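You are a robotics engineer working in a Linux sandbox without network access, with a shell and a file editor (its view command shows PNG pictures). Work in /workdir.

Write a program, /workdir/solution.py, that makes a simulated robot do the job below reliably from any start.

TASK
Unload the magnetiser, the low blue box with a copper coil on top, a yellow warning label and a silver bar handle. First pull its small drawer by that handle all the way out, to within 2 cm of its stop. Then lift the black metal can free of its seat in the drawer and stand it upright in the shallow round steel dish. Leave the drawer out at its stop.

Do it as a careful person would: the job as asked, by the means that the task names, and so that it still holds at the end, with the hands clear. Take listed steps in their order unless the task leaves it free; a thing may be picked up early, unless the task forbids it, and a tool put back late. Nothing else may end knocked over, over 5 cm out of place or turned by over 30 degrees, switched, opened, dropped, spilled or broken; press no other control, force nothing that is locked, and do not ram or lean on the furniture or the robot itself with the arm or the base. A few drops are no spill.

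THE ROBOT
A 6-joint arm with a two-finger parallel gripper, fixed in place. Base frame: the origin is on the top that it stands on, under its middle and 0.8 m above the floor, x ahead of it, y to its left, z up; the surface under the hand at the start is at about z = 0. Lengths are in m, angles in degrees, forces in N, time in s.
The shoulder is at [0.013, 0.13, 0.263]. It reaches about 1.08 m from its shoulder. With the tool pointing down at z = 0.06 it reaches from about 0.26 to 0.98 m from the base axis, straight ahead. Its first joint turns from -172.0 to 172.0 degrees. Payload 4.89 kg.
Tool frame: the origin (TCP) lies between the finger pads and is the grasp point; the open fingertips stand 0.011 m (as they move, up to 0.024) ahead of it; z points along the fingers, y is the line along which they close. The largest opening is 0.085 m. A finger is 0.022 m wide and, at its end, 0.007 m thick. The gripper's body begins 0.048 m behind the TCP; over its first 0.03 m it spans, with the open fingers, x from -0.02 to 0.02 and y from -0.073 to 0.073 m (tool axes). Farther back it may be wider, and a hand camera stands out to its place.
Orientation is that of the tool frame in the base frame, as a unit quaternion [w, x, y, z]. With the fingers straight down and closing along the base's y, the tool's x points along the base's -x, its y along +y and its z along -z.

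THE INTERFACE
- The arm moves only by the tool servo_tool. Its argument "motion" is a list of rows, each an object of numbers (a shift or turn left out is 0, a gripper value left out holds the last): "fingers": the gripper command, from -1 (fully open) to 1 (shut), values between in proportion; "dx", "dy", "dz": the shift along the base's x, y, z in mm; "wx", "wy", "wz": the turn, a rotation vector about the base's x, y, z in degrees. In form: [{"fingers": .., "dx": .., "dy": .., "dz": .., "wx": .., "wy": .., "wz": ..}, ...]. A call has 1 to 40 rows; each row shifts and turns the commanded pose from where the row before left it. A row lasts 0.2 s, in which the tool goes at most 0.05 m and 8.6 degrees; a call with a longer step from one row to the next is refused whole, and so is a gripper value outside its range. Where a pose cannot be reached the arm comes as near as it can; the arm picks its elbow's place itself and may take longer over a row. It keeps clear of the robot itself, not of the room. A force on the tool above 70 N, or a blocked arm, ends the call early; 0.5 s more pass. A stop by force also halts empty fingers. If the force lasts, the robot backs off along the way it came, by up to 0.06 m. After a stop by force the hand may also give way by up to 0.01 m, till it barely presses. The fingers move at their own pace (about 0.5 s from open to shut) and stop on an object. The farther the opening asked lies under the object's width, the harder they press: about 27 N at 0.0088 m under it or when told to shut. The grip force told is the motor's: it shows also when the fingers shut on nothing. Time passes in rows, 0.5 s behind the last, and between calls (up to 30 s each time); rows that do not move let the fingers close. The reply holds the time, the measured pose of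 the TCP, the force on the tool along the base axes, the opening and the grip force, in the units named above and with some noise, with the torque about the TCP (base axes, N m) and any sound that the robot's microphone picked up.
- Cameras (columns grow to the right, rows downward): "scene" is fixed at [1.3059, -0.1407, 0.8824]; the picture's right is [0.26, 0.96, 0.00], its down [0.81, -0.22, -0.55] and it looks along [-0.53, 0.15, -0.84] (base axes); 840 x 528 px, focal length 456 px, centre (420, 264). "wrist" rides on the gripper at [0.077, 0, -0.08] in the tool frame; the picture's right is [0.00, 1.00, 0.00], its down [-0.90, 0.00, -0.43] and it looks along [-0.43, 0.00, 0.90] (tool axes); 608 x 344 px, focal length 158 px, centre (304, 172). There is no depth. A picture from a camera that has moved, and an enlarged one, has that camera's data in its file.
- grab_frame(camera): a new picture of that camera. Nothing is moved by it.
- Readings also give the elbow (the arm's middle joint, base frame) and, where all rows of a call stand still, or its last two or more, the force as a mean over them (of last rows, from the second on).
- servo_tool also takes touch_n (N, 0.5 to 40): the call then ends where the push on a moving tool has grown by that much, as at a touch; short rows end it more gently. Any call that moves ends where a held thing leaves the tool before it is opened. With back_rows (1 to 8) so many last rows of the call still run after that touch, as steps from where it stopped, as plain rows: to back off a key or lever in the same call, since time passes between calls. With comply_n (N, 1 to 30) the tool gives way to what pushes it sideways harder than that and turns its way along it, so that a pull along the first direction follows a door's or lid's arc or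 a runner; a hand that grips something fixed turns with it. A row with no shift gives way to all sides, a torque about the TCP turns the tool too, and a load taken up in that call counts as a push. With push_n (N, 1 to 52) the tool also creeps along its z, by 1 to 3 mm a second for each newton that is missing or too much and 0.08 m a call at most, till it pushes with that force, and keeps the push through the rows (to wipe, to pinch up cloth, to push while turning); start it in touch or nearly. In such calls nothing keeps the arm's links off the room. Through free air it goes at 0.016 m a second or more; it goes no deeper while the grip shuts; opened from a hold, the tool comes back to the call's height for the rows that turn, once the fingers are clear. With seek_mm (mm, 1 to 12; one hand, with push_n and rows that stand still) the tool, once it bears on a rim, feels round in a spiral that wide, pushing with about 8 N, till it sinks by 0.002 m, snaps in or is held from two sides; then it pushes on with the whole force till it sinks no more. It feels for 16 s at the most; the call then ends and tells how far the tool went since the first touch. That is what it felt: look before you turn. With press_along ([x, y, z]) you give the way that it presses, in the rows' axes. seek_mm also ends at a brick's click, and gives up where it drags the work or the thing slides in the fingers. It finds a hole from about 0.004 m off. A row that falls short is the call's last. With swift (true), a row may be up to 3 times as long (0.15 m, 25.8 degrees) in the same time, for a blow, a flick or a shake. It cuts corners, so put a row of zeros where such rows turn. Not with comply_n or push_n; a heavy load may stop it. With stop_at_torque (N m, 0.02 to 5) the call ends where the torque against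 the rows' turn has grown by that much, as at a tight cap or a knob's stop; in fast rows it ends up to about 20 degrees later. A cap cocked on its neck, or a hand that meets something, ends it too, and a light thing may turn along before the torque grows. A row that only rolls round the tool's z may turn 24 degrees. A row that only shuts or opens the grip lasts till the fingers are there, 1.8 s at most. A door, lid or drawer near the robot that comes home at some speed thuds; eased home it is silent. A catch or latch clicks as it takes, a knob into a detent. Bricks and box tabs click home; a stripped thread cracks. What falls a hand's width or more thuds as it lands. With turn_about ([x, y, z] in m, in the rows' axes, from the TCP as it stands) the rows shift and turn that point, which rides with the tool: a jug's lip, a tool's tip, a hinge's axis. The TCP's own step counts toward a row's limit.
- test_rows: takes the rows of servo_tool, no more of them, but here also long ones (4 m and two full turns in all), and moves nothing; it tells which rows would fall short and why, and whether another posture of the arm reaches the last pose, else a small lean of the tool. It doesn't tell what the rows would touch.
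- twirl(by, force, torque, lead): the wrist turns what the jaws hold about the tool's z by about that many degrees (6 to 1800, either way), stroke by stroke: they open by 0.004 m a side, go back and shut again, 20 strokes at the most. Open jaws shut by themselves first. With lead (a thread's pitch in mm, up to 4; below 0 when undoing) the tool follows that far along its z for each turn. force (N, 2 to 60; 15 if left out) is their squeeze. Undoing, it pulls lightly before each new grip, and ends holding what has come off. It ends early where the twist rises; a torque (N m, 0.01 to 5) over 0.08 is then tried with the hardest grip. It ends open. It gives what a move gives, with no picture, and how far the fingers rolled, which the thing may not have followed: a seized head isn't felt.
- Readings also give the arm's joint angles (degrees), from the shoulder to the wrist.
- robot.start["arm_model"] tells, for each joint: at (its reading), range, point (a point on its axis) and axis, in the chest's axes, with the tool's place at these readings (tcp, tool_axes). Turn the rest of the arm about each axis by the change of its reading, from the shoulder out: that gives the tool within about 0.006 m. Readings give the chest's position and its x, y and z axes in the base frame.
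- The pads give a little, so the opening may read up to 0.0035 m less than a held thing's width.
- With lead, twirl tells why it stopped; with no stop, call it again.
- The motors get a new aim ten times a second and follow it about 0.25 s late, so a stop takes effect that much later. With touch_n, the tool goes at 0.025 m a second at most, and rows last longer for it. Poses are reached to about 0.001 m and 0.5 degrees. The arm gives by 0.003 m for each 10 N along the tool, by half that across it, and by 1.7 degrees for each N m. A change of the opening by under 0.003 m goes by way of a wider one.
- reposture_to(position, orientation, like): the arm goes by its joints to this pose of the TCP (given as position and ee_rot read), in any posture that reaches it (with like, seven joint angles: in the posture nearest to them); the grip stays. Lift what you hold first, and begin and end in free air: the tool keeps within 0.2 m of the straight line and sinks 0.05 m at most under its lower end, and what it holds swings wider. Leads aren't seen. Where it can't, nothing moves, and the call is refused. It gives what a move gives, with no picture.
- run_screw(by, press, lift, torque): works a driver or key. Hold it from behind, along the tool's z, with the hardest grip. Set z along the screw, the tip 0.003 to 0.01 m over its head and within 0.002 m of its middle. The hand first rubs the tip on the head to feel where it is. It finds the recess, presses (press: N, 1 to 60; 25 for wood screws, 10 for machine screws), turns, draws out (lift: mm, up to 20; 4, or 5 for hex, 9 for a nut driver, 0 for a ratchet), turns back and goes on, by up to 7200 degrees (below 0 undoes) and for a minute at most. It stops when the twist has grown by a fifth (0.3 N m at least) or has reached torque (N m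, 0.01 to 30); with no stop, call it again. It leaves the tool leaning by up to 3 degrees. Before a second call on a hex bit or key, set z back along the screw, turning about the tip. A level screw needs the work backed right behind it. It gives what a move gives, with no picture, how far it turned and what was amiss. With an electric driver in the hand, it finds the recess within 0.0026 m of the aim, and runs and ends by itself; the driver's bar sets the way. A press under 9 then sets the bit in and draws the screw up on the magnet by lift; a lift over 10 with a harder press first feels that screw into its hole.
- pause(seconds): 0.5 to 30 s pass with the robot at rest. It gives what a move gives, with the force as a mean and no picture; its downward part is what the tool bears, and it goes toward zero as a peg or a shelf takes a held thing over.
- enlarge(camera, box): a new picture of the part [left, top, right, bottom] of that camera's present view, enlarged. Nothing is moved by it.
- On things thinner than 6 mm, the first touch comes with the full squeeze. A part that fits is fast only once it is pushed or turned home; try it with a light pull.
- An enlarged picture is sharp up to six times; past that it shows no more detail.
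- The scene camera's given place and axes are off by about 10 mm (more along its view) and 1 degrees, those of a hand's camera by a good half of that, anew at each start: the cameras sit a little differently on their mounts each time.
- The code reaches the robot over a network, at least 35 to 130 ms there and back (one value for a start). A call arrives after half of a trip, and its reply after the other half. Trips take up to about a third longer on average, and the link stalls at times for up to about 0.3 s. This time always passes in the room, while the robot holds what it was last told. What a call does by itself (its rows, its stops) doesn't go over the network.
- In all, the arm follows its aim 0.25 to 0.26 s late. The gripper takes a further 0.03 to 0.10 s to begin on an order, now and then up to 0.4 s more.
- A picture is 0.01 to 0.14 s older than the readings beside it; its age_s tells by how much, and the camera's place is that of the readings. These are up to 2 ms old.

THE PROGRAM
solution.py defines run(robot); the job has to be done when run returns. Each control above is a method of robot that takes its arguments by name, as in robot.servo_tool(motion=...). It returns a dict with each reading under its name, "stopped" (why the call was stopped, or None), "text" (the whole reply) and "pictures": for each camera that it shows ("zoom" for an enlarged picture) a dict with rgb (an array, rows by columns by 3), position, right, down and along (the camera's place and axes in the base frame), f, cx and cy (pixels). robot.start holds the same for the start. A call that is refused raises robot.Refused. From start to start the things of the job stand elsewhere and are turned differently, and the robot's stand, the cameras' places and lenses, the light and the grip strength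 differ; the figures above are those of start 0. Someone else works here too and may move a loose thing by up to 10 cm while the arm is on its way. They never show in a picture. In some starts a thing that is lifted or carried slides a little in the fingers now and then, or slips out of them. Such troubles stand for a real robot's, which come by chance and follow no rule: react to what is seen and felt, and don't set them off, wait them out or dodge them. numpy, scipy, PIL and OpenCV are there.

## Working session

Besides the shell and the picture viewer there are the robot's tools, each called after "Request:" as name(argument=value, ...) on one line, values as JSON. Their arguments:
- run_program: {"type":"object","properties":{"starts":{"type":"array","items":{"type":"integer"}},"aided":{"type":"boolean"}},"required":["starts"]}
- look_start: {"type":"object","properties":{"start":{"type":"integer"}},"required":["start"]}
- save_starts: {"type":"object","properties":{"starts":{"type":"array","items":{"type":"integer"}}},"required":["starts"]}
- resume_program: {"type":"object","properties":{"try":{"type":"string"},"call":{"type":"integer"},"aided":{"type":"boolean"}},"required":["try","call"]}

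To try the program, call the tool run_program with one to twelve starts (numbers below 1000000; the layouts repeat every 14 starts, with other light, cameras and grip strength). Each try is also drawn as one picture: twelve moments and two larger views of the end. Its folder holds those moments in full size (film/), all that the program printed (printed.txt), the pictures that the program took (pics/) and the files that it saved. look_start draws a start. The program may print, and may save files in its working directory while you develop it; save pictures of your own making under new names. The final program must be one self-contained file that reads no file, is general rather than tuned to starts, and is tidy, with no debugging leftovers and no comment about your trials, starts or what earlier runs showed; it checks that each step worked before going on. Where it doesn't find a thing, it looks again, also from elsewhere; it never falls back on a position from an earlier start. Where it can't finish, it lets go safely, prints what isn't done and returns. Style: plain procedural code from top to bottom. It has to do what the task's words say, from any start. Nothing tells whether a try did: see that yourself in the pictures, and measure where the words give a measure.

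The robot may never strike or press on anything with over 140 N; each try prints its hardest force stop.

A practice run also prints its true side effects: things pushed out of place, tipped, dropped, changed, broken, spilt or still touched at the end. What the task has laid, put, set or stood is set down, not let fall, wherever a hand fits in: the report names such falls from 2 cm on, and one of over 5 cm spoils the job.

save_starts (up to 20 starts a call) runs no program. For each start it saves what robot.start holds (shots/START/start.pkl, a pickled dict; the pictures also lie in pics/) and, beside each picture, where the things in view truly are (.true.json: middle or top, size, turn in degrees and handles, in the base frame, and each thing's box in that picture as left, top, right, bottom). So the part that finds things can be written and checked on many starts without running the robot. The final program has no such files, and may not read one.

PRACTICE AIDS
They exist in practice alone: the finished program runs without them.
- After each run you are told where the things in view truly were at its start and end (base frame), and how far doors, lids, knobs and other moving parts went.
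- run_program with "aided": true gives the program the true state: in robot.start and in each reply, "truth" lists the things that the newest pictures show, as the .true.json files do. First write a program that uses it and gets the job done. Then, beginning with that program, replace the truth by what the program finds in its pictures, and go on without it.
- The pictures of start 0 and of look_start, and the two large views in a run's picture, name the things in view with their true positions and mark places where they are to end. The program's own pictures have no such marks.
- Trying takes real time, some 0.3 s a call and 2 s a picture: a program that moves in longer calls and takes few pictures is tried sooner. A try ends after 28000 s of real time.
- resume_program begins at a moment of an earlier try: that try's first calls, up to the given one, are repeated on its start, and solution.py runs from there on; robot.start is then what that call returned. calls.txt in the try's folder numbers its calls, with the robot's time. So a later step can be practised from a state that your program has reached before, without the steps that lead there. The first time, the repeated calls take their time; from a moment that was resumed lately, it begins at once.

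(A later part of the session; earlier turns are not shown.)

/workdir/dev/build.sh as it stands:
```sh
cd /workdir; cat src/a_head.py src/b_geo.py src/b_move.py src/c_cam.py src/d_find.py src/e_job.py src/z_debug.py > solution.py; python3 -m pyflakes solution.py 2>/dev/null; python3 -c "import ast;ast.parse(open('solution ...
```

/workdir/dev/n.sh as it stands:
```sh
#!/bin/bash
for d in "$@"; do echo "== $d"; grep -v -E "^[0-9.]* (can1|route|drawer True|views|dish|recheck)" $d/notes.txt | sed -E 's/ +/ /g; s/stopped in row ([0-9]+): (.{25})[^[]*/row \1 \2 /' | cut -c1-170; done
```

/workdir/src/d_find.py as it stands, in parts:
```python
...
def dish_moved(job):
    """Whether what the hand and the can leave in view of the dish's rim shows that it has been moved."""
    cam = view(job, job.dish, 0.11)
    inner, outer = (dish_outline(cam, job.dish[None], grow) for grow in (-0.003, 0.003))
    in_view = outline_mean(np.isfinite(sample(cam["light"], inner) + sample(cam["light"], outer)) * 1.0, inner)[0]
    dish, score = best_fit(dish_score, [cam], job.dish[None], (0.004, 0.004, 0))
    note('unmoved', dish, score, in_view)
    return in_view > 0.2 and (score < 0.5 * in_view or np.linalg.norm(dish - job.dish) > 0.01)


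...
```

Request:
run_program(starts=[0,5,6,9,11,12], aided=true)

```text
start 0: the program ran to its end; ended at 215 s after 92 calls; force stops 0; side effects: none; picture: runs/014_start0/film.png
truly, at the start (base frame, m): magnetiser drawer middle [0.66, 0.21, 0.048], slid to 0.0 (shut 0.0, open 0.17); steel parts dish middle [1.099, 0.027, 0.021], turned 121.0 degrees; balancing machine start button middle [0.297, 0.182, 0.074], slid to -0.0 (shut 0.0, open 0.006); balancing machine power switch middle [0.223, 0.174, 0.074], turned to -0.0 degrees (shut 0.0, open 90.0)
truly, at the end (base frame, m): magnetiser drawer middle [0.66, 0.04, 0.048], slid to 0.1697 (shut 0.0, open 0.17); magnet can middle [1.099, 0.027, 0.057], turned 145.0 degrees; steel parts dish middle [1.099, 0.027, 0.021], turned 121.0 degrees; magnetiser power switch middle [0.856, 0.164, 0.152], turned to -0.0 degrees (shut 0.0, open 90.0); magnetiser voltage dial middle [0.93, 0.164, 0.152], turned to -0.0 degrees (shut 0.0, open 180.0); magnetiser pulse button middle [0.893, 0.172, 0.074], slid to -0.0 (shut 0.0, open 0.006); magnetiser charge button middle [1.004, 0.172, 0.152], slid to -0.0 (shut 0.0, open 0.006)
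truly, parts that move: magnetiser drawer slides from 0 (shut) to 170 (open) mm: 0 at the start, 0 to 170 on the way, 169.7 at the end; balancing machine start button slides from 0 (shut) to 6 (open) mm: -0 at the start, -0 to -0 on the way, -0 at the end; balancing machine power switch turns from 0 (shut) to 90 (open) degrees: -0 at the start, -0 to -0 on the way, -0 at the end; magnetiser power switch turns from 0 (shut) to 90 (open) degrees: -0 at the start, -0 to -0 on the way, -0 at the end; magnetiser voltage dial turns from 0 (shut) to 180 (open) degrees: -0 at the start, -0 to -0 on the way, -0 at the end; magnetiser pulse button slides from 0 (shut) to 6 (open) mm: -0 at the start, -0 to -0 on the way, -0 at the end; magnetiser charge button slides from 0 (shut) to 6 (open) mm: -0 at the start, -0 to -0 on the way, -0 at the end; magnetiser dump button slides from 0 (shut) to 6 (open) mm: -0 at the start, -0 to -0 on the way, -0 at the end
Done: the drawer is out at its stop and the can stands in the dish.

start 5: the program ran to its end; ended at 200 s after 94 calls; force stops 0; side effects: none; picture: runs/014_start5/film.png
truly, at the start (base frame, m): magnetiser drawer middle [0.66, 0.21, 0.048], slid to 0.0 (shut 0.0, open 0.17); steel parts dish middle [1.01, 0.013, 0.021], turned 90.0 degrees; armature middle [0.2, -0.03, 0.02], turned 7.0 degrees; balancing machine start button middle [0.297, 0.183, 0.074], slid to -0.0 (shut 0.0, open 0.006); balancing machine power switch middle [0.223, 0.175, 0.074], turned to -0.0 degrees (shut 0.0, open 90.0)
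truly, at the end (base frame, m): magnetiser drawer middle [0.66, 0.04, 0.048], slid to 0.17 (shut 0.0, open 0.17); magnet can middle [1.009, 0.014, 0.057], turned -71.0 degrees; steel parts dish middle [1.01, 0.013, 0.021], turned 90.0 degrees; magnetiser power switch middle [0.856, 0.165, 0.152], turned to -0.0 degrees (shut 0.0, open 90.0); magnetiser voltage dial middle [0.93, 0.165, 0.152], turned to -0.0 degrees (shut 0.0, open 180.0); magnetiser pulse button middle [0.893, 0.173, 0.074], slid to -0.0 (shut 0.0, open 0.006); magnetiser charge button middle [1.004, 0.173, 0.152], slid to -0.0 (shut 0.0, open 0.006)
truly, parts that move: magnetiser drawer slides from 0 (shut) to 170 (open) mm: 0 at the start, 0 to 170 on the way, 170 at the end; balancing machine start button slides from 0 (shut) to 6 (open) mm: -0 at the start, -0 to -0 on the way, -0 at the end; balancing machine power switch turns from 0 (shut) to 90 (open) degrees: -0 at the start, -0 to -0 on the way, -0 at the end; magnetiser power switch turns from 0 (shut) to 90 (open) degrees: -0 at the start, -0 to -0 on the way, -0 at the end; magnetiser voltage dial turns from 0 (shut) to 180 (open) degrees: -0 at the start, -0 to -0 on the way, -0 at the end; magnetiser charge button slides from 0 (shut) to 6 (open) mm: -0 at the start, -0 to -0 on the way, -0 at the end; magnetiser dump button slides from 0 (shut) to 6 (open) mm: -0 at the start, -0 to -0 on the way, -0 at the end; magnetiser pulse button slides from 0 (shut) to 6 (open) mm: -0 at the start, -0 to -0 on the way, -0 at the end
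Done: the drawer is out at its stop and the can stands in the dish.

start 6: the program ran to its end; ended at 209 s after 92 calls; force stops 0; side effects: none; picture: runs/014_start6/film.png
truly, at the start (base frame, m): magnetiser drawer middle [0.66, 0.21, 0.048], slid to 0.0 (shut 0.0, open 0.17); steel parts dish middle [1.065, -0.001, 0.021], turned -140.0 degrees
truly, at the end (base frame, m): magnetiser drawer middle [0.66, 0.04, 0.048], slid to 0.1698 (shut 0.0, open 0.17); magnet can middle [1.065, 0.001, 0.057], turned -23.0 degrees; steel parts dish middle [1.065, -0.001, 0.021], turned -140.0 degrees; magnetiser power switch middle [0.856, 0.165, 0.152], turned to -0.0 degrees (shut 0.0, open 90.0); magnetiser voltage dial middle [0.93, 0.165, 0.152], turned to -0.0 degrees (shut 0.0, open 180.0); magnetiser pulse button middle [0.893, 0.173, 0.074], slid to -0.0 (shut 0.0, open 0.006); magnetiser charge button middle [1.004, 0.173, 0.152], slid to -0.0 (shut 0.0, open 0.006)
truly, parts that move: magnetiser drawer slides from 0 (shut) to 170 (open) mm: 0 at the start, 0 to 170 on the way, 169.8 at the end; magnetiser power switch turns from 0 (shut) to 90 (open) degrees: -0 at the start, -0 to -0 on the way, -0 at the end; magnetiser voltage dial turns from 0 (shut) to 180 (open) degrees: -0 at the start, -0 to -0 on the way, -0 at the end; magnetiser pulse button slides from 0 (shut) to 6 (open) mm: -0 at the start, -0 to -0 on the way, -0 at the end; magnetiser charge button slides from 0 (shut) to 6 (open) mm: -0 at the start, -0 to -0 on the way, -0 at the end; magnetiser dump button slides from 0 (shut) to 6 (open) mm: -0 at the start, -0 to -0 on the way, -0 at the end; balancing machine power switch turns from 0 (shut) to 90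 (open) degrees: -0 at the start, -0 to -0 on the way, -0 at the end; flux meter probe slides from 0 (shut) to 85 (open) mm: 0 at the start, 0 to 0 on the way, 0 at the end
Done: the drawer is out at its stop and the can stands in the dish.

start 9: the program ran to its end; ended at 180 s after 85 calls; force stops 0; side effects: none; picture: runs/014_start9/film.png
truly, at the start (base frame, m): magnetiser drawer middle [0.71, 0.21, 0.048], slid to 0.0 (shut 0.0, open 0.17); steel parts dish middle [0.931, -0.043, 0.021], turned -15.0 degrees; armature middle [0.25, -0.03, 0.02], turned 7.0 degrees
truly, at the end (base frame, m): magnetiser drawer middle [0.71, 0.04, 0.048], slid to 0.17 (shut 0.0, open 0.17); magnet can middle [0.93, -0.039, 0.057], turned 12.0 degrees; steel parts dish middle [0.931, -0.043, 0.021], turned -15.0 degrees; magnetiser power switch middle [0.906, 0.165, 0.152], turned to -0.0 degrees (shut 0.0, open 90.0); magnetiser voltage dial middle [0.98, 0.165, 0.152], turned to -0.0 degrees (shut 0.0, open 180.0); magnetiser pulse button middle [0.943, 0.173, 0.074], slid to -0.0 (shut 0.0, open 0.006); magnetiser charge button middle [1.054, 0.173, 0.152], slid to -0.0 (shut 0.0, open 0.006)
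truly, parts that move: magnetiser drawer slides from 0 (shut) to 170 (open) mm: 0 at the start, 0 to 170 on the way, 170 at the end; magnetiser power switch turns from 0 (shut) to 90 (open) degrees: -0 at the start, -0 to -0 on the way, -0 at the end; magnetiser voltage dial turns from 0 (shut) to 180 (open) degrees: -0 at the start, -0 to -0 on the way, -0 at the end; balancing machine start button slides from 0 (shut) to 6 (open) mm: -0 at the start, -0 to -0 on the way, -0 at the end; magnetiser pulse button slides from 0 (shut) to 6 (open) mm: -0 at the start, -0 to -0 on the way, -0 at the end; magnetiser charge button slides from 0 (shut) to 6 (open) mm: -0 at the start, -0 to -0 on the way, -0 at the end; magnetiser dump button slides from 0 (shut) to 6 (open) mm: -0 at the start, -0 to -0 on the way, -0 at the end
Done: the drawer is out at its stop and the can stands in the dish.

start 11: the program ran to its end; ended at 147 s after 68 calls; force stops 0; side effects: none; picture: runs/014_start11/film.png
truly, at the start (base frame, m): magnetiser drawer middle [0.66, 0.21, 0.048], slid to 0.0 (shut 0.0, open 0.17); steel parts dish middle [0.839, 0.019, 0.021], turned -168.0 degrees; magnetiser power switch middle [0.856, 0.165, 0.152], turned to -0.0 degrees (shut 0.0, open 90.0); balancing machine start button middle [0.297, 0.183, 0.074], slid to -0.0 (shut 0.0, open 0.006); magnetiser voltage dial middle [0.93, 0.165, 0.152], turned to -0.0 degrees (shut 0.0, open 180.0); magnetiser pulse button middle [0.893, 0.173, 0.074], slid to -0.0 (shut 0.0, open 0.006); balancing machine power switch middle [0.223, 0.175, 0.074], turned to -0.0 degrees (shut 0.0, open 90.0); magnetiser charge button middle [1.004, 0.173, 0.152], slid to -0.0 (shut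 0.0, open 0.006)
truly, at the end (base frame, m): magnetiser drawer middle [0.66, 0.04, 0.048], slid to 0.17 (shut 0.0, open 0.17); magnet can middle [0.837, 0.019, 0.057], turned -54.0 degrees; steel parts dish middle [0.839, 0.019, 0.021], turned -168.0 degrees; magnetiser power switch middle [0.856, 0.165, 0.152], turned to -0.0 degrees (shut 0.0, open 90.0); magnetiser voltage dial middle [0.93, 0.165, 0.152], turned to -0.0 degrees (shut 0.0, open 180.0); magnetiser pulse button middle [0.893, 0.173, 0.074], slid to -0.0 (shut 0.0, open 0.006); magnetiser charge button middle [1.004, 0.173, 0.152], slid to -0.0 (shut 0.0, open 0.006)
truly, parts that move: magnetiser drawer slides from 0 (shut) to 170 (open) mm: 0 at the start, 0 to 170 on the way, 170 at the end; magnetiser power switch turns from 0 (shut) to 90 (open) degrees: -0 at the start, -0 to -0 on the way, -0 at the end; balancing machine start button slides from 0 (shut) to 6 (open) mm: -0 at the start, -0 to -0 on the way, -0 at the end; magnetiser voltage dial turns from 0 (shut) to 180 (open) degrees: -0 at the start, -0 to -0 on the way, -0 at the end; magnetiser pulse button slides from 0 (shut) to 6 (open) mm: -0 at the start, -0 to -0 on the way, -0 at the end; balancing machine power switch turns from 0 (shut) to 90 (open) degrees: -0 at the start, -0 to -0 on the way, -0 at the end; magnetiser charge button slides from 0 (shut) to 6 (open) mm: -0 at the start, -0 to -0 on the way, -0 at the end; magnetiser dump button slides from 0 (shut) to 6 (open) mm: -0 at the start, -0 to -0 on the way, -0 at the end
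Done: the drawer is out at its stop and the can stands in the dish.

start 12: the program ran to its end; ended at 142 s after 68 calls; force stops 0; side effects: none; picture: runs/014_start12/film.png
truly, at the start (base frame, m): magnetiser drawer middle [0.66, 0.21, 0.048], slid to -0.0 (shut 0.0, open 0.17); steel parts dish middle [0.816, -0.057, 0.021], turned -52.0 degrees; armature middle [0.2, -0.03, 0.02], turned 7.0 degrees
truly, at the end (base frame, m): magnetiser drawer middle [0.66, 0.04, 0.048], slid to 0.17 (shut 0.0, open 0.17); magnet can middle [0.816, -0.057, 0.057], turned -4.0 degrees; steel parts dish middle [0.816, -0.057, 0.021], turned -52.0 degrees; magnetiser power switch middle [0.856, 0.165, 0.152], turned to -0.0 degrees (shut 0.0, open 90.0); magnetiser voltage dial middle [0.93, 0.165, 0.152], turned to -0.0 degrees (shut 0.0, open 180.0); magnetiser pulse button middle [0.893, 0.173, 0.074], slid to -0.0 (shut 0.0, open 0.006); magnetiser charge button middle [1.004, 0.173, 0.152], slid to -0.0 (shut 0.0, open 0.006)
truly, parts that move: magnetiser drawer slides from 0 (shut) to 170 (open) mm: -0 at the start, -0 to 170 on the way, 170 at the end; magnetiser power switch turns from 0 (shut) to 90 (open) degrees: -0 at the start, -0 to -0 on the way, -0 at the end; magnetiser voltage dial turns from 0 (shut) to 180 (open) degrees: -0 at the start, -0 to -0 on the way, -0 at the end; magnetiser pulse button slides from 0 (shut) to 6 (open) mm: -0 at the start, -0 to -0 on the way, -0 at the end; magnetiser charge button slides from 0 (shut) to 6 (open) mm: -0 at the start, -0 to -0 on the way, -0 at the end; magnetiser dump button slides from 0 (shut) to 6 (open) mm: -0 at the start, -0 to -0 on the way, -0 at the end
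Done: the drawer is out at its stop and the can stands in the dish.
```

```bash
cd /workdir; for d in runs/014_*; do echo == $d; grep -E " (FAKE|grasp|lifted|release|unmoved|dish|setdown|SLIP) " $d/notes.txt | sed -E 's/ +/ /g; s/\[\(.*//; s/stopped in row ([0-9]+): (.{25})[^[]*/row \1 \2 /' | cut -c1-120; done
```

```text
== runs/014_start0
57.6 dish [1.0985 0.028 0.0419] 0.9736 
57.6 FAKE [1.0985 0.028 0.0419] [ 1.081 -0.0112 0.0419] 
69.4 grasp places_in_dish [ 0.6935 0.0746 0.0849 -127.5 -25. 0. ] 0.0095 [-25. 0.03 0. ] 0.078 0.0 
100.4 lifted None 0.0616 [-0.12, 0.18, -4.46] -0.1 
101.5 release places_in_dish [ 1.068 -0.0111 0.0689 -172.5 -25. 0. ] [0.8805 0.0318 0.1839] 
107.4 unmoved [ 1.0845 -0.0052 0.0419] 0.0242 0.5286 
109.1 dish [1.1005 0.028 0.0419] 0.5958 
109.1 release places_on_bench [ 0.8706 0.0286 0.0549 -172.5 -25. 0. ] [0.9693 0.0087 0.1825] 
122.8 setdown True True -4.33 [-0.2, 2.65, -0.77] 0.0164 
134.5 dish [1.0985 0.028 0.0419] 0.9777 
143.6 grasp places_in_dish [ 0.8706 0.0292 0.0549 52.5 40. 0. ] 0.0143 [40. 0.03 0. ] 0.078 0.0 
174.0 lifted None 0.0618 [-0.04, 0.05, -4.38] -0.22 
175.1 release places_in_dish [ 1.0985 0.028 0.0689 22.5 40. 0. ] [0.9853 0.0288 0.1839] 
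180.6 unmoved [1.0985 0.0275 0.0419] 0.4844 0.5548 
189.0 setdown True True -4.6 [0.12, 0.07, -0.34] 0.0174 
189.0 unmoved [1.0985 0.0275 0.0419] 0.6022 0.7923 
196.9 dish [1.0985 0.028 0.0419] 0.8352 
== runs/014_start11
56.1 dish [0.8375 0.0195 0.0421] 0.9815 
56.1 FAKE [0.8375 0.0195 0.0421] [ 0.9165 -0.0265 0.0421] 
67.8 grasp places_in_dish [ 0.6636 0.119 0.0851 90. 10. 0. ] 0.0141 [10. 0.03 0. ] 0.078 0.0 
92.9 lifted None 0.0594 [-0.14, 0.21, -4.35] 0.06 
94.0 release places_in_dish [ 0.9165 -0.0265 0.0691 90. 10. 0. ] [0.7892 0.0381 0.1841] 
100.6 unmoved [ 0.9135 -0.0175 0.0421] 0.0161 0.778 
102.7 dish [0.8375 0.0185 0.0421] 0.588 
102.7 release places_in_dish [ 0.8375 0.0185 0.0691 90. 10. 0. ] [ 0.8773 -0.0047 0.1844] 
107.0 unmoved [0.8375 0.0195 0.0421] 0.7726 0.7774 
115.7 setdown True True -4.58 [0.11, 0.43, -0.3] 0.0198 
115.7 unmoved [0.838 0.0185 0.0421] 0.7077 0.71 
124.4 dish [0.8375 0.019 0.0421] 0.9848 
== runs/014_start12
55.5 dish [ 0.8175 -0.057 0.0424] 0.9062 
55.5 FAKE [ 0.8175 -0.057 0.0424] [ 0.848 -0.0517 0.0424] 
66.2 grasp places_in_dish [ 0.6596 0.029 0.0854 75. -5. 0. ] 0.0171 [-5. 0.03 0. ] 0.078 0.0 
91.3 lifted None 0.0595 [-0.21, 0.3, -4.27] -0.07 
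92.4 release places_in_dish [ 0.848 -0.0517 0.0694 75. -5. 0. ] [0.7694 0.0252 0.1844] 
98.3 unmoved [ 0.8335 -0.0422 0.0424] 0.0845 0.7091 
100.0 dish [ 0.8165 -0.057 0.0424] 0.6932 
100.0 release places_in_dish [ 0.8165 -0.057 0.0694 105. -5. 0. ] [ 0.8321 -0.0541 0.1549] 
103.3 unmoved [ 0.817 -0.058 0.0424] 0.7104 0.7089 
111.8 setdown True True -4.41 [1.12, -0.42, -1.25] 0.0167 
111.8 unmoved [ 0.8165 -0.0585 0.0424] 0.6692 0.6726 
120.9 dish [ 0.8175 -0.057 0.0424] 0.9057 
== runs/014_start5
53.4 dish [1.0085 0.0135 0.0427] 0.9329 
53.4 FAKE [1.0085 0.0135 0.0427] [ 0.9708 -0.0359 0.0427] 
64.9 grasp places_in_dish [ 0.6517 0.106 0.0857 82.5 5. 0. ] 0.0141 [5. 0.03 0. ] 0.078 0.0 
89.9 lifted None 0.0614 [-0.04, 0.01, -4.32] -0.08 
91.0 release places_in_dish [ 0.9708 -0.0359 0.0697 75. 5. 0. ] [0.8113 0.0293 0.1847] 
96.7 unmoved [ 0.9768 -0.0429 0.0427] 0.0259 0.7709 
101.5 dish [1.008 0.0145 0.0427] 0.4644 
101.5 release places_on_bench [ 0.8696 0.0279 0.0557 15. 5. 0. ] [ 0.92 -0.0042 0.1851] 
114.4 setdown True True -4.6 [-0.64, 0.05, -0.35] 0.0157 
121.3 dish [1.0085 0.013 0.0427] 0.9677 
130.4 grasp places_in_dish [ 0.8655 0.0279 0.0557 15. 10. 0. ] 0.014 [10. 0.03 0. ] 0.078 0.0 
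158.9 lifted None 0.062 [-0.07, 0.34, -4.26] -0.07 
159.9 release places_in_dish [ 1.0085 0.013 0.0697 15. 10. 0. ] [0.938 0.0204 0.1847] 
164.3 unmoved [1.009 0.014 0.0427] 0.7412 0.7874 
173.0 setdown True True -4.57 [-1.08, 0.05, -0.01] 0.0163 
173.0 unmoved [1.0085 0.014 0.0427] 0.5172 0.7065 
179.6 dish [1.0085 0.0135 0.0427] 0.8533 
== runs/014_start6
54.6 dish [1.064 0. 0.0423] 0.8774 
54.6 FAKE [1.064 0. 0.0423] [1.004 0.0361 0.0423] 
66.3 grasp places_in_dish [ 0.6696 0.12 0.0853 90. 15. 0. ] 0.0176 [15. 0.03 0. ] 0.078 0.0 
92.1 lifted None 0.0599 [-0.03, 0.14, -4.31] -0.11 
93.2 release places_in_dish [ 1.004 0.0361 0.0693 52.5 15. 0. ] [0.8369 0.0678 0.1843] 
101.2 unmoved [1.0085 0.0436 0.0423] 0.0183 0.8059 
103.0 dish [1.065 0. 0.0423] 0.757 
103.0 release places_on_bench [ 0.8705 0.0288 0.0553 52.5 15. 0. ] [0.9374 0.0328 0.1845] 
116.2 setdown True True -4.47 [-0.78, 1.49, -0.26] 0.015 
123.7 dish [1.064 0.0005 0.0423] 0.9749 
133.8 grasp places_in_dish [ 0.8691 0.0282 0.0553 0. 25. 0. ] 0.0288 [25. 0.03 0. ] 0.078 0.0 
165.1 lifted None 0.0614 [0.09, 0.0, -4.56] -0.17 
166.2 release places_in_dish [ 1.064 0.0005 0.0693 0. 25. 0. ] [0.9662 0.015 0.1843] 
171.4 unmoved [1.0645 0.0005 0.0423] 0.6768 0.8183 
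180.6 setdown True True -4.46 [0.41, -0.61, -0.11] 0.015 
180.6 unmoved [1.0645 0. 0.0423] 0.6203 0.747 
188.0 dish [1.0635 0.0005 0.0423] 0.8122 
== runs/014_start9
54.6 dish [ 0.93 -0.042 0.042] 0.9422 
54.6 FAKE [ 0.93 -0.042 0.042] [ 0.8367 -0.0292 0.042 ] 
66.3 grasp places_in_dish [ 0.6795 0.0749 0.085 -52.5 -20. 0. ] 0.016 [-20. 0.03 0. ] 0.078 0.0 
96.6 lifted None 0.0624 [0.05, 0.1, -4.43] -0.3 
97.6 release places_in_dish [ 0.8367 -0.0292 0.069 -22.5 -20. -0. ] [0.8369 0.0725 0.254 ] 
107.0 unmoved [ 0.8237 -0.0187 0.042 ] 0.0511 0.5639 
110.8 dish [0.7225 0.035 0.042 ] 0.2462 
120.2 dish [ 0.9305 -0.041 0.042 ] 0.4752 
120.2 release places_in_dish [ 0.9305 -0.041 0.069 -82.5 -20. 0. ] [ 0.8836 -0.0362 0.1547] 
123.0 unmoved [ 0.9295 -0.0405 0.042 ] 0.5367 0.5642 
131.7 setdown True True -4.74 [0.94, -0.39, 0.02] 0.0166 
131.7 unmoved [ 0.9295 -0.041 0.042 ] 0.5536 0.5975 
141.4 dish [ 0.93 -0.042 0.042] 0.9452 
```

```bash
cd /workdir; rm dev/shift.json; sed -i 's/score < 0.5 \* in_view/score < 0.4 * in_view/' src/d_find.py; bash dev/build.sh; ls dev/*.json 2>/dev/null; cat > dev/s.sh <<'E'
#!/bin/bash
# one line per run
for d in "$@"; do echo -n "$(basename $d): "; python3 - $d/notes.txt <<'P'
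import sys,re
o=[]
for l in open(sys.argv[1]):
    l=re.sub(r'\[\(.*','',l); w=l.replace('[',' ').replace(']',' ').split()
    if len(w)<2: continue
    k=w[1]
    if k=='grip': o.append('G%s'%(w[3] if w[2]=='True' else 'stop'))
    elif k=='lifted': o.append('L(%s)'%('stop' if 'stopped' in l else w[3]))
    elif k=='SLIP': o.append('SLIP(%s)'%' '.join(w[2:5]))
    elif k=='setdown': o.append('D(%s%s %.0f)'%(w[2][0],w[3][0],1000*(float(w[-1])-0.015)))
    elif k=='dish': o.append('d%.2f'%float(w[-1]))
    elif k=='can2': o.append('c%.2f%s'%(float(w[-2]),'' if float(w[6])==0 else '/t'+w[6]))
    elif k=='unmoved': o.append('u%.2f'%(float(w[-2])/max(float(w[-1]),.01)))
    elif k=='recheck': o.append('r%.2f'%float(w[2]))
    elif k=='grasp': o.append('%s(%.0f,%s)'%(w[2][7:],1000*float(w[9]),w[10]))
    elif k=='drawer': o.append('W%s'%w[-1])
    elif k=='route' and w[-1]=='None': o.append('-')
print(' '.join(o))
P
done
E
chmod +x dev/s.sh
```

```text
(no output)
```

Request:
run_program(starts=[112,113,114,115,116,117,118,119,120,121,122,123])

```text
start 112: the program ran to its end; ended at 147 s after 63 calls; force stops 0; side effects: none; picture: runs/015_start112/film.png
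truly, at the start (base frame, m): magnetiser drawer middle [0.66, 0.21, 0.048], slid to 0.0 (shut 0.0, open 0.17); steel parts dish middle [1.099, 0.027, 0.021], turned 121.0 degrees; magnetiser power switch middle [0.856, 0.165, 0.152], turned to -0.0 degrees (shut 0.0, open 90.0); magnetiser voltage dial middle [0.93, 0.165, 0.152], turned to -0.0 degrees (shut 0.0, open 180.0); magnetiser pulse button middle [0.893, 0.173, 0.074], slid to -0.0 (shut 0.0, open 0.006); balancing machine start button middle [0.297, 0.183, 0.074], slid to -0.0 (shut 0.0, open 0.006); magnetiser charge button middle [1.004, 0.173, 0.152], slid to -0.0 (shut 0.0, open 0.006); magnetiser dump button middle [0.967, 0.173, 0.074], slid to -0.0 (shut 0.0, open 0.006)
truly, at the end (base frame, m): magnetiser drawer middle [0.66, 0.04, 0.048], slid to 0.17 (shut 0.0, open 0.17); magnet can middle [1.097, 0.027, 0.057], turned -149.0 degrees; steel parts dish middle [1.099, 0.027, 0.021], turned 121.0 degrees; magnetiser power switch middle [0.856, 0.165, 0.152], turned to -0.0 degrees (shut 0.0, open 90.0); magnetiser voltage dial middle [0.93, 0.165, 0.152], turned to -0.0 degrees (shut 0.0, open 180.0); magnetiser pulse button middle [0.893, 0.173, 0.074], slid to -0.0 (shut 0.0, open 0.006); magnetiser charge button middle [1.004, 0.173, 0.152], slid to -0.0 (shut 0.0, open 0.006)
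truly, parts that move: magnetiser drawer slides from 0 (shut) to 170 (open) mm: 0 at the start, 0 to 170 on the way, 170 at the end; magnetiser power switch turns from 0 (shut) to 90 (open) degrees: -0 at the start, -0 to -0 on the way, -0 at the end; magnetiser voltage dial turns from 0 (shut) to 180 (open) degrees: -0 at the start, -0 to -0 on the way, -0 at the end; magnetiser pulse button slides from 0 (shut) to 6 (open) mm: -0 at the start, -0 to -0 on the way, -0 at the end; balancing machine start button slides from 0 (shut) to 6 (open) mm: -0 at the start, -0 to -0 on the way, -0 at the end; magnetiser charge button slides from 0 (shut) to 6 (open) mm: -0 at the start, -0 to -0 on the way, -0 at the end; magnetiser dump button slides from 0 (shut) to 6 (open) mm: -0 at the start, -0 to -0 on the way, -0 at the end; balancing machine power switch turns from 0 (shut) to 90 (open) degrees: -0 at the start, -0 to -0 on the way, -0 at the end
Done: the drawer is out at its stop and the can stands in the dish.

start 113: the program ran to its end; ended at 144 s after 63 calls; force stops 0; side effects: none; picture: runs/015_start113/film.png
truly, at the start (base frame, m): magnetiser drawer middle [0.66, 0.21, 0.048], slid to 0.0 (shut 0.0, open 0.17); steel parts dish middle [1.003, 0.047, 0.021], turned -20.0 degrees; armature middle [0.2, -0.03, 0.02], turned 7.0 degrees
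truly, at the end (base frame, m): magnetiser drawer middle [0.66, 0.04, 0.048], slid to 0.17 (shut 0.0, open 0.17); magnet can middle [1.005, 0.049, 0.057], turned 89.0 degrees; steel parts dish middle [1.003, 0.047, 0.021], turned -20.0 degrees; magnetiser power switch middle [0.856, 0.165, 0.152], turned to -0.0 degrees (shut 0.0, open 90.0); magnetiser voltage dial middle [0.93, 0.165, 0.152], turned to -0.0 degrees (shut 0.0, open 180.0); magnetiser pulse button middle [0.893, 0.173, 0.074], slid to -0.0 (shut 0.0, open 0.006); magnetiser charge button middle [1.004, 0.173, 0.152], slid to -0.0 (shut 0.0, open 0.006)
truly, parts that move: magnetiser drawer slides from 0 (shut) to 170 (open) mm: 0 at the start, 0 to 170 on the way, 170 at the end; magnetiser power switch turns from 0 (shut) to 90 (open) degrees: -0 at the start, -0 to -0 on the way, -0 at the end; magnetiser voltage dial turns from 0 (shut) to 180 (open) degrees: -0 at the start, -0 to -0 on the way, -0 at the end; magnetiser pulse button slides from 0 (shut) to 6 (open) mm: -0 at the start, -0 to -0 on the way, -0 at the end; magnetiser charge button slides from 0 (shut) to 6 (open) mm: -0 at the start, -0 to -0 on the way, -0 at the end; magnetiser dump button slides from 0 (shut) to 6 (open) mm: -0 at the start, -0 to -0 on the way, -0 at the end; balancing machine start button slides from 0 (shut) to 6 (open) mm: -0 at the start, -0 to -0 on the way, -0 at the end; balancing machine power switch turns from 0 (shut) to 90 (open) degrees: -0 at the start, -0 to -0 on the way, -0 at the end
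Done: the drawer is out at its stop and the can stands in the dish.

start 114: the program ran to its end; ended at 146 s after 63 calls; force stops 0; side effects: none; picture: runs/015_start114/film.png
truly, at the start (base frame, m): magnetiser drawer middle [0.66, 0.21, 0.048], slid to 0.0 (shut 0.0, open 0.17); steel parts dish middle [0.952, -0.006, 0.021], turned 168.0 degrees; balancing machine start button middle [0.297, 0.182, 0.074], slid to -0.0 (shut 0.0, open 0.006); balancing machine power switch middle [0.223, 0.174, 0.074], turned to -0.0 degrees (shut 0.0, open 90.0); magnetiser power switch middle [0.856, 0.164, 0.152], turned to -0.0 degrees (shut 0.0, open 90.0)
truly, at the end (base frame, m): magnetiser drawer middle [0.66, 0.04, 0.048], slid to 0.17 (shut 0.0, open 0.17); magnet can middle [0.95, -0.006, 0.057], turned 89.0 degrees; steel parts dish middle [0.952, -0.006, 0.021], turned 168.0 degrees; magnetiser power switch middle [0.856, 0.164, 0.152], turned to -0.0 degrees (shut 0.0, open 90.0); magnetiser voltage dial middle [0.93, 0.164, 0.152], turned to -0.0 degrees (shut 0.0, open 180.0); magnetiser pulse button middle [0.893, 0.172, 0.074], slid to -0.0 (shut 0.0, open 0.006); magnetiser charge button middle [1.004, 0.172, 0.152], slid to -0.0 (shut 0.0, open 0.006)
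truly, parts that move: magnetiser drawer slides from 0 (shut) to 170 (open) mm: 0 at the start, 0 to 170 on the way, 170 at the end; balancing machine start button slides from 0 (shut) to 6 (open) mm: -0 at the start, -0 to -0 on the way, -0 at the end; balancing machine power switch turns from 0 (shut) to 90 (open) degrees: -0 at the start, -0 to -0 on the way, -0 at the end; magnetiser power switch turns from 0 (shut) to 90 (open) degrees: -0 at the start, -0 to -0 on the way, -0 at the end; magnetiser voltage dial turns from 0 (shut) to 180 (open) degrees: -0 at the start, -0 to -0 on the way, -0 at the end; magnetiser pulse button slides from 0 (shut) to 6 (open) mm: -0 at the start, -0 to -0 on the way, -0 at the end; magnetiser charge button slides from 0 (shut) to 6 (open) mm: -0 at the start, -0 to -0 on the way, -0 at the end; magnetiser dump button slides from 0 (shut) to 6 (open) mm: -0 at the start, -0 to -0 on the way, -0 at the end
Done: the drawer is out at its stop and the can stands in the dish.

start 115: the program ran to its end; ended at 149 s after 67 calls; force stops 0; side effects: none; picture: runs/015_start115/film.png
truly, at the start (base frame, m): magnetiser drawer middle [0.66, 0.21, 0.048], slid to 0.0 (shut 0.0, open 0.17); steel parts dish middle [1.024, 0.027, 0.021], turned -97.0 degrees; balancing machine start button middle [0.297, 0.182, 0.074], slid to -0.0 (shut 0.0, open 0.006); balancing machine power switch middle [0.223, 0.174, 0.074], turned to -0.0 degrees (shut 0.0, open 90.0); armature middle [0.2, -0.03, 0.02], turned 7.0 degrees
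truly, at the end (base frame, m): magnetiser drawer middle [0.66, 0.04, 0.048], slid to 0.17 (shut 0.0, open 0.17); magnet can middle [1.025, 0.025, 0.057], turned 145.0 degrees; steel parts dish middle [1.024, 0.027, 0.021], turned -97.0 degrees; magnetiser power switch middle [0.856, 0.164, 0.152], turned to -0.0 degrees (shut 0.0, open 90.0); magnetiser voltage dial middle [0.93, 0.164, 0.152], turned to -0.0 degrees (shut 0.0, open 180.0); magnetiser pulse button middle [0.893, 0.172, 0.074], slid to -0.0 (shut 0.0, open 0.006); magnetiser charge button middle [1.004, 0.172, 0.152], slid to -0.0 (shut 0.0, open 0.006)
truly, parts that move: magnetiser drawer slides from 0 (shut) to 170 (open) mm: 0 at the start, 0 to 170 on the way, 170 at the end; balancing machine start button slides from 0 (shut) to 6 (open) mm: -0 at the start, -0 to -0 on the way, -0 at the end; balancing machine power switch turns from 0 (shut) to 90 (open) degrees: -0 at the start, -0 to -0 on the way, -0 at the end; magnetiser power switch turns from 0 (shut) to 90 (open) degrees: -0 at the start, -0 to -0 on the way, -0 at the end; magnetiser voltage dial turns from 0 (shut) to 180 (open) degrees: -0 at the start, -0 to -0 on the way, -0 at the end; magnetiser pulse button slides from 0 (shut) to 6 (open) mm: -0 at the start, -0 to -0 on the way, -0 at the end; magnetiser charge button slides from 0 (shut) to 6 (open) mm: -0 at the start, -0 to -0 on the way, -0 at the end; magnetiser dump button slides from 0 (shut) to 6 (open) mm: -0 at the start, -0 to -0 on the way, -0 at the end
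Done: the drawer is out at its stop and the can stands in the dish.

start 116: the program ran to its end; ended at 139 s after 63 calls; force stops 0; side effects: none; picture: runs/015_start116/film.png
truly, at the start (base frame, m): magnetiser drawer middle [0.66, 0.21, 0.048], slid to 0.0 (shut 0.0, open 0.17); steel parts dish middle [0.914, 0.002, 0.021], turned 47.0 degrees; balancing machine start button middle [0.297, 0.183, 0.074], slid to -0.0 (shut 0.0, open 0.006); armature middle [0.2, -0.03, 0.02], turned 7.0 degrees; balancing machine power switch middle [0.223, 0.175, 0.074], turned to -0.0 degrees (shut 0.0, open 90.0)
truly, at the end (base frame, m): magnetiser drawer middle [0.66, 0.04, 0.048], slid to 0.17 (shut 0.0, open 0.17); magnet can middle [0.913, 0.001, 0.057], turned 127.0 degrees; steel parts dish middle [0.914, 0.002, 0.021], turned 47.0 degrees; magnetiser power switch middle [0.856, 0.165, 0.152], turned to -0.0 degrees (shut 0.0, open 90.0); magnetiser voltage dial middle [0.93, 0.165, 0.152], turned to -0.0 degrees (shut 0.0, open 180.0); magnetiser pulse button middle [0.893, 0.173, 0.074], slid to -0.0 (shut 0.0, open 0.006)
truly, parts that move: magnetiser drawer slides from 0 (shut) to 170 (open) mm: 0 at the start, 0 to 170 on the way, 170 at the end; balancing machine start button slides from 0 (shut) to 6 (open) mm: -0 at the start, -0 to -0 on the way, -0 at the end; balancing machine power switch turns from 0 (shut) to 90 (open) degrees: -0 at the start, -0 to -0 on the way, -0 at the end; magnetiser power switch turns from 0 (shut) to 90 (open) degrees: -0 at the start, -0 to -0 on the way, -0 at the end; magnetiser voltage dial turns from 0 (shut) to 180 (open) degrees: -0 at the start, -0 to -0 on the way, -0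 at the end; magnetiser charge button slides from 0 (shut) to 6 (open) mm: -0 at the start, -0 to -0 on the way, -0 at the end; magnetiser pulse button slides from 0 (shut) to 6 (open) mm: -0 at the start, -0 to -0 on the way, -0 at the end; magnetiser dump button slides from 0 (shut) to 6 (open) mm: -0 at the start, -0 to -0 on the way, -0 at the end
Done: the drawer is out at its stop and the can stands in the dish.

start 117: the program ran to its end; ended at 202 s after 84 calls; force stops 0; side effects: none; picture: runs/015_start117/film.png
truly, at the start (base frame, m): magnetiser drawer middle [0.66, 0.21, 0.048], slid to 0.0 (shut 0.0, open 0.17); steel parts dish middle [1.01, 0.013, 0.021], turned 90.0 degrees; balancing machine start button middle [0.297, 0.183, 0.074], slid to -0.0 (shut 0.0, open 0.006); balancing machine power switch middle [0.223, 0.175, 0.074], turned to -0.0 degrees (shut 0.0, open 90.0); balancing machine drive pulley middle [0.02, 0.297, 0.075], turned to 0.0 degrees (shut 0.0, open 360.0); balancing machine hood middle [-0.01, 0.2, 0.096], turned to -0.0 degrees (shut 0.0, open 100.0); armature middle [0.2, -0.03, 0.02], turned 7.0 degrees
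truly, at the end (base frame, m): magnetiser drawer middle [0.66, 0.04, 0.048], slid to 0.17 (shut 0.0, open 0.17); magnet can middle [1.008, 0.009, 0.057], turned 8.0 degrees; steel parts dish middle [1.01, 0.013, 0.021], turned 90.0 degrees; magnetiser power switch middle [0.856, 0.165, 0.152], turned to -0.0 degrees (shut 0.0, open 90.0); magnetiser voltage dial middle [0.93, 0.165, 0.152], turned to -0.0 degrees (shut 0.0, open 180.0); magnetiser pulse button middle [0.893, 0.173, 0.074], slid to -0.0 (shut 0.0, open 0.006); magnetiser charge button middle [1.004, 0.173, 0.152], slid to -0.0 (shut 0.0, open 0.006)
truly, parts that move: magnetiser drawer slides from 0 (shut) to 170 (open) mm: 0 at the start, 0 to 170 on the way, 170 at the end; balancing machine start button slides from 0 (shut) to 6 (open) mm: -0 at the start, -0 to -0 on the way, -0 at the end; balancing machine power switch turns from 0 (shut) to 90 (open) degrees: -0 at the start, -0 to -0 on the way, -0 at the end; balancing machine drive pulley turns from 0 (shut) to 360 (open) degrees: 0 at the start, 0 to 0 on the way, 0 at the end; balancing machine hood turns from 0 (shut) to 100 (open) degrees: -0 at the start, -0 to -0 on the way, -0 at the end; magnetiser power switch turns from 0 (shut) to 90 (open) degrees: -0 at the start, -0 to -0 on the way, -0 at the end; magnetiser voltage dial turns from 0 (shut) to 180 (open) degrees: -0 at the start, -0 to -0 on the way, -0 at the end; magnetiser pulse button slides from 0 (shut) to 6 (open) mm: -0 at the start, -0 to -0 on the way, -0 at the end
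Done: the drawer is out at its stop and the can stands in the dish.

start 118: the program ran to its end; ended at 256 s after 108 calls; force stops 0; side effects: none; picture: runs/015_start118/film.png
truly, at the start (base frame, m): magnetiser drawer middle [0.66, 0.21, 0.048], slid to 0.0 (shut 0.0, open 0.17); steel parts dish middle [1.065, -0.001, 0.021], turned -140.0 degrees; armature middle [0.2, -0.03, 0.02], turned 7.0 degrees; balancing machine start button middle [0.297, 0.183, 0.074], slid to -0.0 (shut 0.0, open 0.006); balancing machine power switch middle [0.223, 0.175, 0.074], turned to -0.0 degrees (shut 0.0, open 90.0)
truly, at the end (base frame, m): magnetiser drawer middle [0.66, 0.043, 0.048], slid to 0.1668 (shut 0.0, open 0.17); magnet can middle [1.066, 0.001, 0.057], turned 9.0 degrees; steel parts dish middle [1.065, -0.001, 0.021], turned -140.0 degrees; magnetiser power switch middle [0.856, 0.165, 0.152], turned to -0.0 degrees (shut 0.0, open 90.0); magnetiser voltage dial middle [0.93, 0.165, 0.152], turned to -0.0 degrees (shut 0.0, open 180.0); magnetiser pulse button middle [0.893, 0.173, 0.074], slid to -0.0 (shut 0.0, open 0.006); magnetiser charge button middle [1.004, 0.173, 0.152], slid to -0.0 (shut 0.0, open 0.006)
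truly, parts that move: magnetiser drawer slides from 0 (shut) to 170 (open) mm: 0 at the start, 0 to 170 on the way, 166.8 at the end; balancing machine start button slides from 0 (shut) to 6 (open) mm: -0 at the start, -0 to -0 on the way, -0 at the end; balancing machine power switch turns from 0 (shut) to 90 (open) degrees: -0 at the start, -0 to -0 on the way, -0 at the end; magnetiser power switch turns from 0 (shut) to 90 (open) degrees: -0 at the start, -0 to -0 on the way, -0 at the end; magnetiser voltage dial turns from 0 (shut) to 180 (open) degrees: -0 at the start, -0 to -0 on the way, -0 at the end; magnetiser charge button slides from 0 (shut) to 6 (open) mm: -0 at the start, -0 to -0 on the way, -0 at the end; magnetiser dump button slides from 0 (shut) to 6 (open) mm: -0 at the start, -0 to -0 on the way, -0 at the end; magnetiser pulse button slides from 0 (shut) to 6 (open) mm: -0 at the start, -0 to -0 on the way, -0 at the end
Done: the drawer is out at its stop and the can stands in the dish.

start 119: the program ran to its end; ended at 140 s after 63 calls; force stops 0; side effects: none; picture: runs/015_start119/film.png
truly, at the start (base frame, m): magnetiser drawer middle [0.66, 0.21, 0.048], slid to 0.0 (shut 0.0, open 0.17); steel parts dish middle [0.982, 0.002, 0.021], turned -148.0 degrees; magnetiser power switch middle [0.856, 0.165, 0.152], turned to -0.0 degrees (shut 0.0, open 90.0)
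truly, at the end (base frame, m): magnetiser drawer middle [0.66, 0.04, 0.048], slid to 0.1699 (shut 0.0, open 0.17); magnet can middle [0.981, 0.001, 0.057], turned 91.0 degrees; steel parts dish middle [0.982, 0.002, 0.021], turned -148.0 degrees; magnetiser power switch middle [0.856, 0.165, 0.152], turned to -0.0 degrees (shut 0.0, open 90.0); magnetiser voltage dial middle [0.93, 0.165, 0.152], turned to -0.0 degrees (shut 0.0, open 180.0); magnetiser pulse button middle [0.893, 0.173, 0.074], slid to -0.0 (shut 0.0, open 0.006); magnetiser charge button middle [1.004, 0.173, 0.152], slid to -0.0 (shut 0.0, open 0.006)
truly, parts that move: magnetiser drawer slides from 0 (shut) to 170 (open) mm: 0 at the start, 0 to 170 on the way, 169.9 at the end; magnetiser power switch turns from 0 (shut) to 90 (open) degrees: -0 at the start, -0 to -0 on the way, -0 at the end; magnetiser voltage dial turns from 0 (shut) to 180 (open) degrees: -0 at the start, -0 to -0 on the way, -0 at the end; magnetiser pulse button slides from 0 (shut) to 6 (open) mm: -0 at the start, -0 to -0 on the way, -0 at the end; magnetiser charge button slides from 0 (shut) to 6 (open) mm: -0 at the start, -0 to -0 on the way, -0 at the end; magnetiser dump button slides from 0 (shut) to 6 (open) mm: -0 at the start, -0 to -0 on the way, -0 at the end; balancing machine start button slides from 0 (shut) to 6 (open) mm: -0 at the start, -0 to -0 on the way, -0 at the end; balancing machine power switch turns from 0 (shut) to 90 (open) degrees: -0 at the start, -0 to -0 on the way, -0 at the end
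Done: the drawer is out at its stop and the can stands in the dish.

start 120: the program ran to its end; ended at 137 s after 66 calls; force stops 0; side effects: none; picture: runs/015_start120/film.png
truly, at the start (base frame, m): magnetiser drawer middle [0.66, 0.21, 0.048], slid to 0.0 (shut 0.0, open 0.17); steel parts dish middle [0.818, -0.015, 0.021], turned 142.0 degrees
truly, at the end (base frame, m): magnetiser drawer middle [0.66, 0.04, 0.048], slid to 0.1698 (shut 0.0, open 0.17); magnet can middle [0.818, -0.015, 0.057], turned -91.0 degrees; steel parts dish middle [0.819, -0.016, 0.021], turned 144.0 degrees; magnetiser power switch middle [0.856, 0.165, 0.152], turned to -0.0 degrees (shut 0.0, open 90.0); magnetiser voltage dial middle [0.93, 0.165, 0.152], turned to -0.0 degrees (shut 0.0, open 180.0); magnetiser pulse button middle [0.893, 0.173, 0.074], slid to -0.0 (shut 0.0, open 0.006); magnetiser charge button middle [1.004, 0.173, 0.152], slid to -0.0 (shut 0.0, open 0.006)
truly, parts that move: magnetiser drawer slides from 0 (shut) to 170 (open) mm: 0 at the start, 0 to 170 on the way, 169.8 at the end; magnetiser power switch turns from 0 (shut) to 90 (open) degrees: -0 at the start, -0 to -0 on the way, -0 at the end; magnetiser voltage dial turns from 0 (shut) to 180 (open) degrees: -0 at the start, -0 to -0 on the way, -0 at the end; magnetiser charge button slides from 0 (shut) to 6 (open) mm: -0 at the start, -0 to -0 on the way, -0 at the end; magnetiser dump button slides from 0 (shut) to 6 (open) mm: -0 at the start, -0 to -0 on the way, -0 at the end; balancing machine start button slides from 0 (shut) to 6 (open) mm: -0 at the start, -0 to -0 on the way, -0 at the end; balancing machine power switch turns from 0 (shut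) to 90 (open) degrees: -0 at the start, -0 to -0 on the way, -0 at the end; magnetiser pulse button slides from 0 (shut) to 6 (open) mm: -0 at the start, -0 to -0 on the way, -0 at the end
Done: the drawer is out at its stop and the can stands in the dish.

start 121: the program ran to its end; ended at 542 s after 262 calls; force stops 0; side effects: magnet can tipped; picture: runs/015_start121/film.png
truly, at the start (base frame, m): magnetiser drawer middle [0.71, 0.21, 0.048], slid to 0.0 (shut 0.0, open 0.17); steel parts dish middle [0.931, -0.043, 0.021], turned -15.0 degrees; balancing machine start button middle [0.347, 0.183, 0.074], slid to -0.0 (shut 0.0, open 0.006); armature middle [0.25, -0.03, 0.02], turned 7.0 degrees; magnetiser power switch middle [0.906, 0.165, 0.152], turned to -0.0 degrees (shut 0.0, open 90.0)
truly, at the end (base frame, m): magnetiser drawer middle [0.71, 0.04, 0.048], slid to 0.17 (shut 0.0, open 0.17); magnet can middle [0.924, -0.027, 0.057], turned -170.0 degrees; steel parts dish middle [0.931, -0.043, 0.021], turned -15.0 degrees; magnetiser power switch middle [0.906, 0.165, 0.152], turned to -0.0 degrees (shut 0.0, open 90.0); magnetiser voltage dial middle [0.98, 0.165, 0.152], turned to -0.0 degrees (shut 0.0, open 180.0); magnetiser pulse button middle [0.943, 0.173, 0.074], slid to -0.0 (shut 0.0, open 0.006); magnetiser charge button middle [1.054, 0.173, 0.152], slid to -0.0 (shut 0.0, open 0.006)
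truly, parts that move: magnetiser drawer slides from 0 (shut) to 170 (open) mm: 0 at the start, 0 to 170 on the way, 170 at the end; balancing machine start button slides from 0 (shut) to 6 (open) mm: -0 at the start, -0 to -0 on the way, -0 at the end; magnetiser power switch turns from 0 (shut) to 90 (open) degrees: -0 at the start, -0 to -0 on the way, -0 at the end; magnetiser voltage dial turns from 0 (shut) to 180 (open) degrees: -0 at the start, -0 to -0 on the way, -0 at the end; magnetiser pulse button slides from 0 (shut) to 6 (open) mm: -0 at the start, -0 to -0 on the way, -0 at the end; magnetiser charge button slides from 0 (shut) to 6 (open) mm: -0 at the start, -0 to -0 on the way, -0 at the end; magnetiser dump button slides from 0 (shut) to 6 (open) mm: -0 at the start, -0 to -0 on the way, -0 at the end
Done: the drawer is out at its stop and the can stands in the dish.

start 122: the program ran to its end; ended at 141 s after 63 calls; force stops 0; side effects: none; picture: runs/015_start122/film.png
truly, at the start (base frame, m): magnetiser drawer middle [0.66, 0.21, 0.048], slid to 0.0 (shut 0.0, open 0.17); steel parts dish middle [0.894, -0.015, 0.021], turned 7.0 degrees; magnetiser power switch middle [0.856, 0.165, 0.152], turned to -0.0 degrees (shut 0.0, open 90.0)
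truly, at the end (base frame, m): magnetiser drawer middle [0.66, 0.04, 0.048], slid to 0.17 (shut 0.0, open 0.17); magnet can middle [0.893, -0.015, 0.057], turned -175.0 degrees; steel parts dish middle [0.894, -0.015, 0.021], turned 7.0 degrees; magnetiser power switch middle [0.856, 0.165, 0.152], turned to -0.0 degrees (shut 0.0, open 90.0); magnetiser voltage dial middle [0.93, 0.165, 0.152], turned to -0.0 degrees (shut 0.0, open 180.0); magnetiser pulse button middle [0.893, 0.173, 0.074], slid to -0.0 (shut 0.0, open 0.006); magnetiser charge button middle [1.004, 0.173, 0.152], slid to -0.0 (shut 0.0, open 0.006)
truly, parts that move: magnetiser drawer slides from 0 (shut) to 170 (open) mm: 0 at the start, 0 to 170 on the way, 170 at the end; magnetiser power switch turns from 0 (shut) to 90 (open) degrees: -0 at the start, -0 to -0 on the way, -0 at the end; magnetiser voltage dial turns from 0 (shut) to 180 (open) degrees: -0 at the start, -0 to -0 on the way, -0 at the end; magnetiser pulse button slides from 0 (shut) to 6 (open) mm: -0 at the start, -0 to -0 on the way, -0 at the end; magnetiser charge button slides from 0 (shut) to 6 (open) mm: -0 at the start, -0 to -0 on the way, -0 at the end; magnetiser dump button slides from 0 (shut) to 6 (open) mm: -0 at the start, -0 to -0 on the way, -0 at the end; balancing machine start button slides from 0 (shut) to 6 (open) mm: -0 at the start, -0 to -0 on the way, -0 at the end; balancing machine power switch turns from 0 (shut) to 90 (open) degrees: -0 at the start, -0 to -0 on the way, -0 at the end
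Done: the drawer is out at its stop and the can stands in the dish.

start 123: the program ran to its end; ended at 139 s after 63 calls; force stops 0; side effects: none; picture: runs/015_start123/film.png
truly, at the start (base frame, m): magnetiser drawer middle [0.66, 0.21, 0.048], slid to 0.0 (shut 0.0, open 0.17); steel parts dish middle [0.839, 0.019, 0.021], turned -168.0 degrees; balancing machine start button middle [0.297, 0.183, 0.074], slid to -0.0 (shut 0.0, open 0.006); balancing machine power switch middle [0.223, 0.175, 0.074], turned to -0.0 degrees (shut 0.0, open 90.0); armature middle [0.2, -0.03, 0.02], turned 7.0 degrees; magnetiser power switch middle [0.856, 0.165, 0.152], turned to -0.0 degrees (shut 0.0, open 90.0)
truly, at the end (base frame, m): magnetiser drawer middle [0.66, 0.04, 0.048], slid to 0.17 (shut 0.0, open 0.17); magnet can middle [0.84, 0.019, 0.057], turned -55.0 degrees; steel parts dish middle [0.839, 0.019, 0.021], turned -168.0 degrees; magnetiser power switch middle [0.856, 0.165, 0.152], turned to -0.0 degrees (shut 0.0, open 90.0); magnetiser voltage dial middle [0.93, 0.165, 0.152], turned to -0.0 degrees (shut 0.0, open 180.0); magnetiser pulse button middle [0.893, 0.173, 0.074], slid to -0.0 (shut 0.0, open 0.006); magnetiser charge button middle [1.004, 0.173, 0.152], slid to -0.0 (shut 0.0, open 0.006)
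truly, parts that move: magnetiser drawer slides from 0 (shut) to 170 (open) mm: 0 at the start, 0 to 170 on the way, 170 at the end; balancing machine start button slides from 0 (shut) to 6 (open) mm: -0 at the start, -0 to -0 on the way, -0 at the end; balancing machine power switch turns from 0 (shut) to 90 (open) degrees: -0 at the start, -0 to -0 on the way, -0 at the end; magnetiser power switch turns from 0 (shut) to 90 (open) degrees: -0 at the start, -0 to -0 on the way, -0 at the end; magnetiser voltage dial turns from 0 (shut) to 180 (open) degrees: -0 at the start, -0 to -0 on the way, -0 at the end; magnetiser pulse button slides from 0 (shut) to 6 (open) mm: -0 at the start, -0 to -0 on the way, -0 at the end; magnetiser charge button slides from 0 (shut) to 6 (open) mm: -0 at the start, -0 to -0 on the way, -0 at the end; magnetiser dump button slides from 0 (shut) to 6 (open) mm: -0 at the start, -0 to -0 on the way, -0 at the end
Done: the drawer is out at its stop and the can stands in the dish.
```

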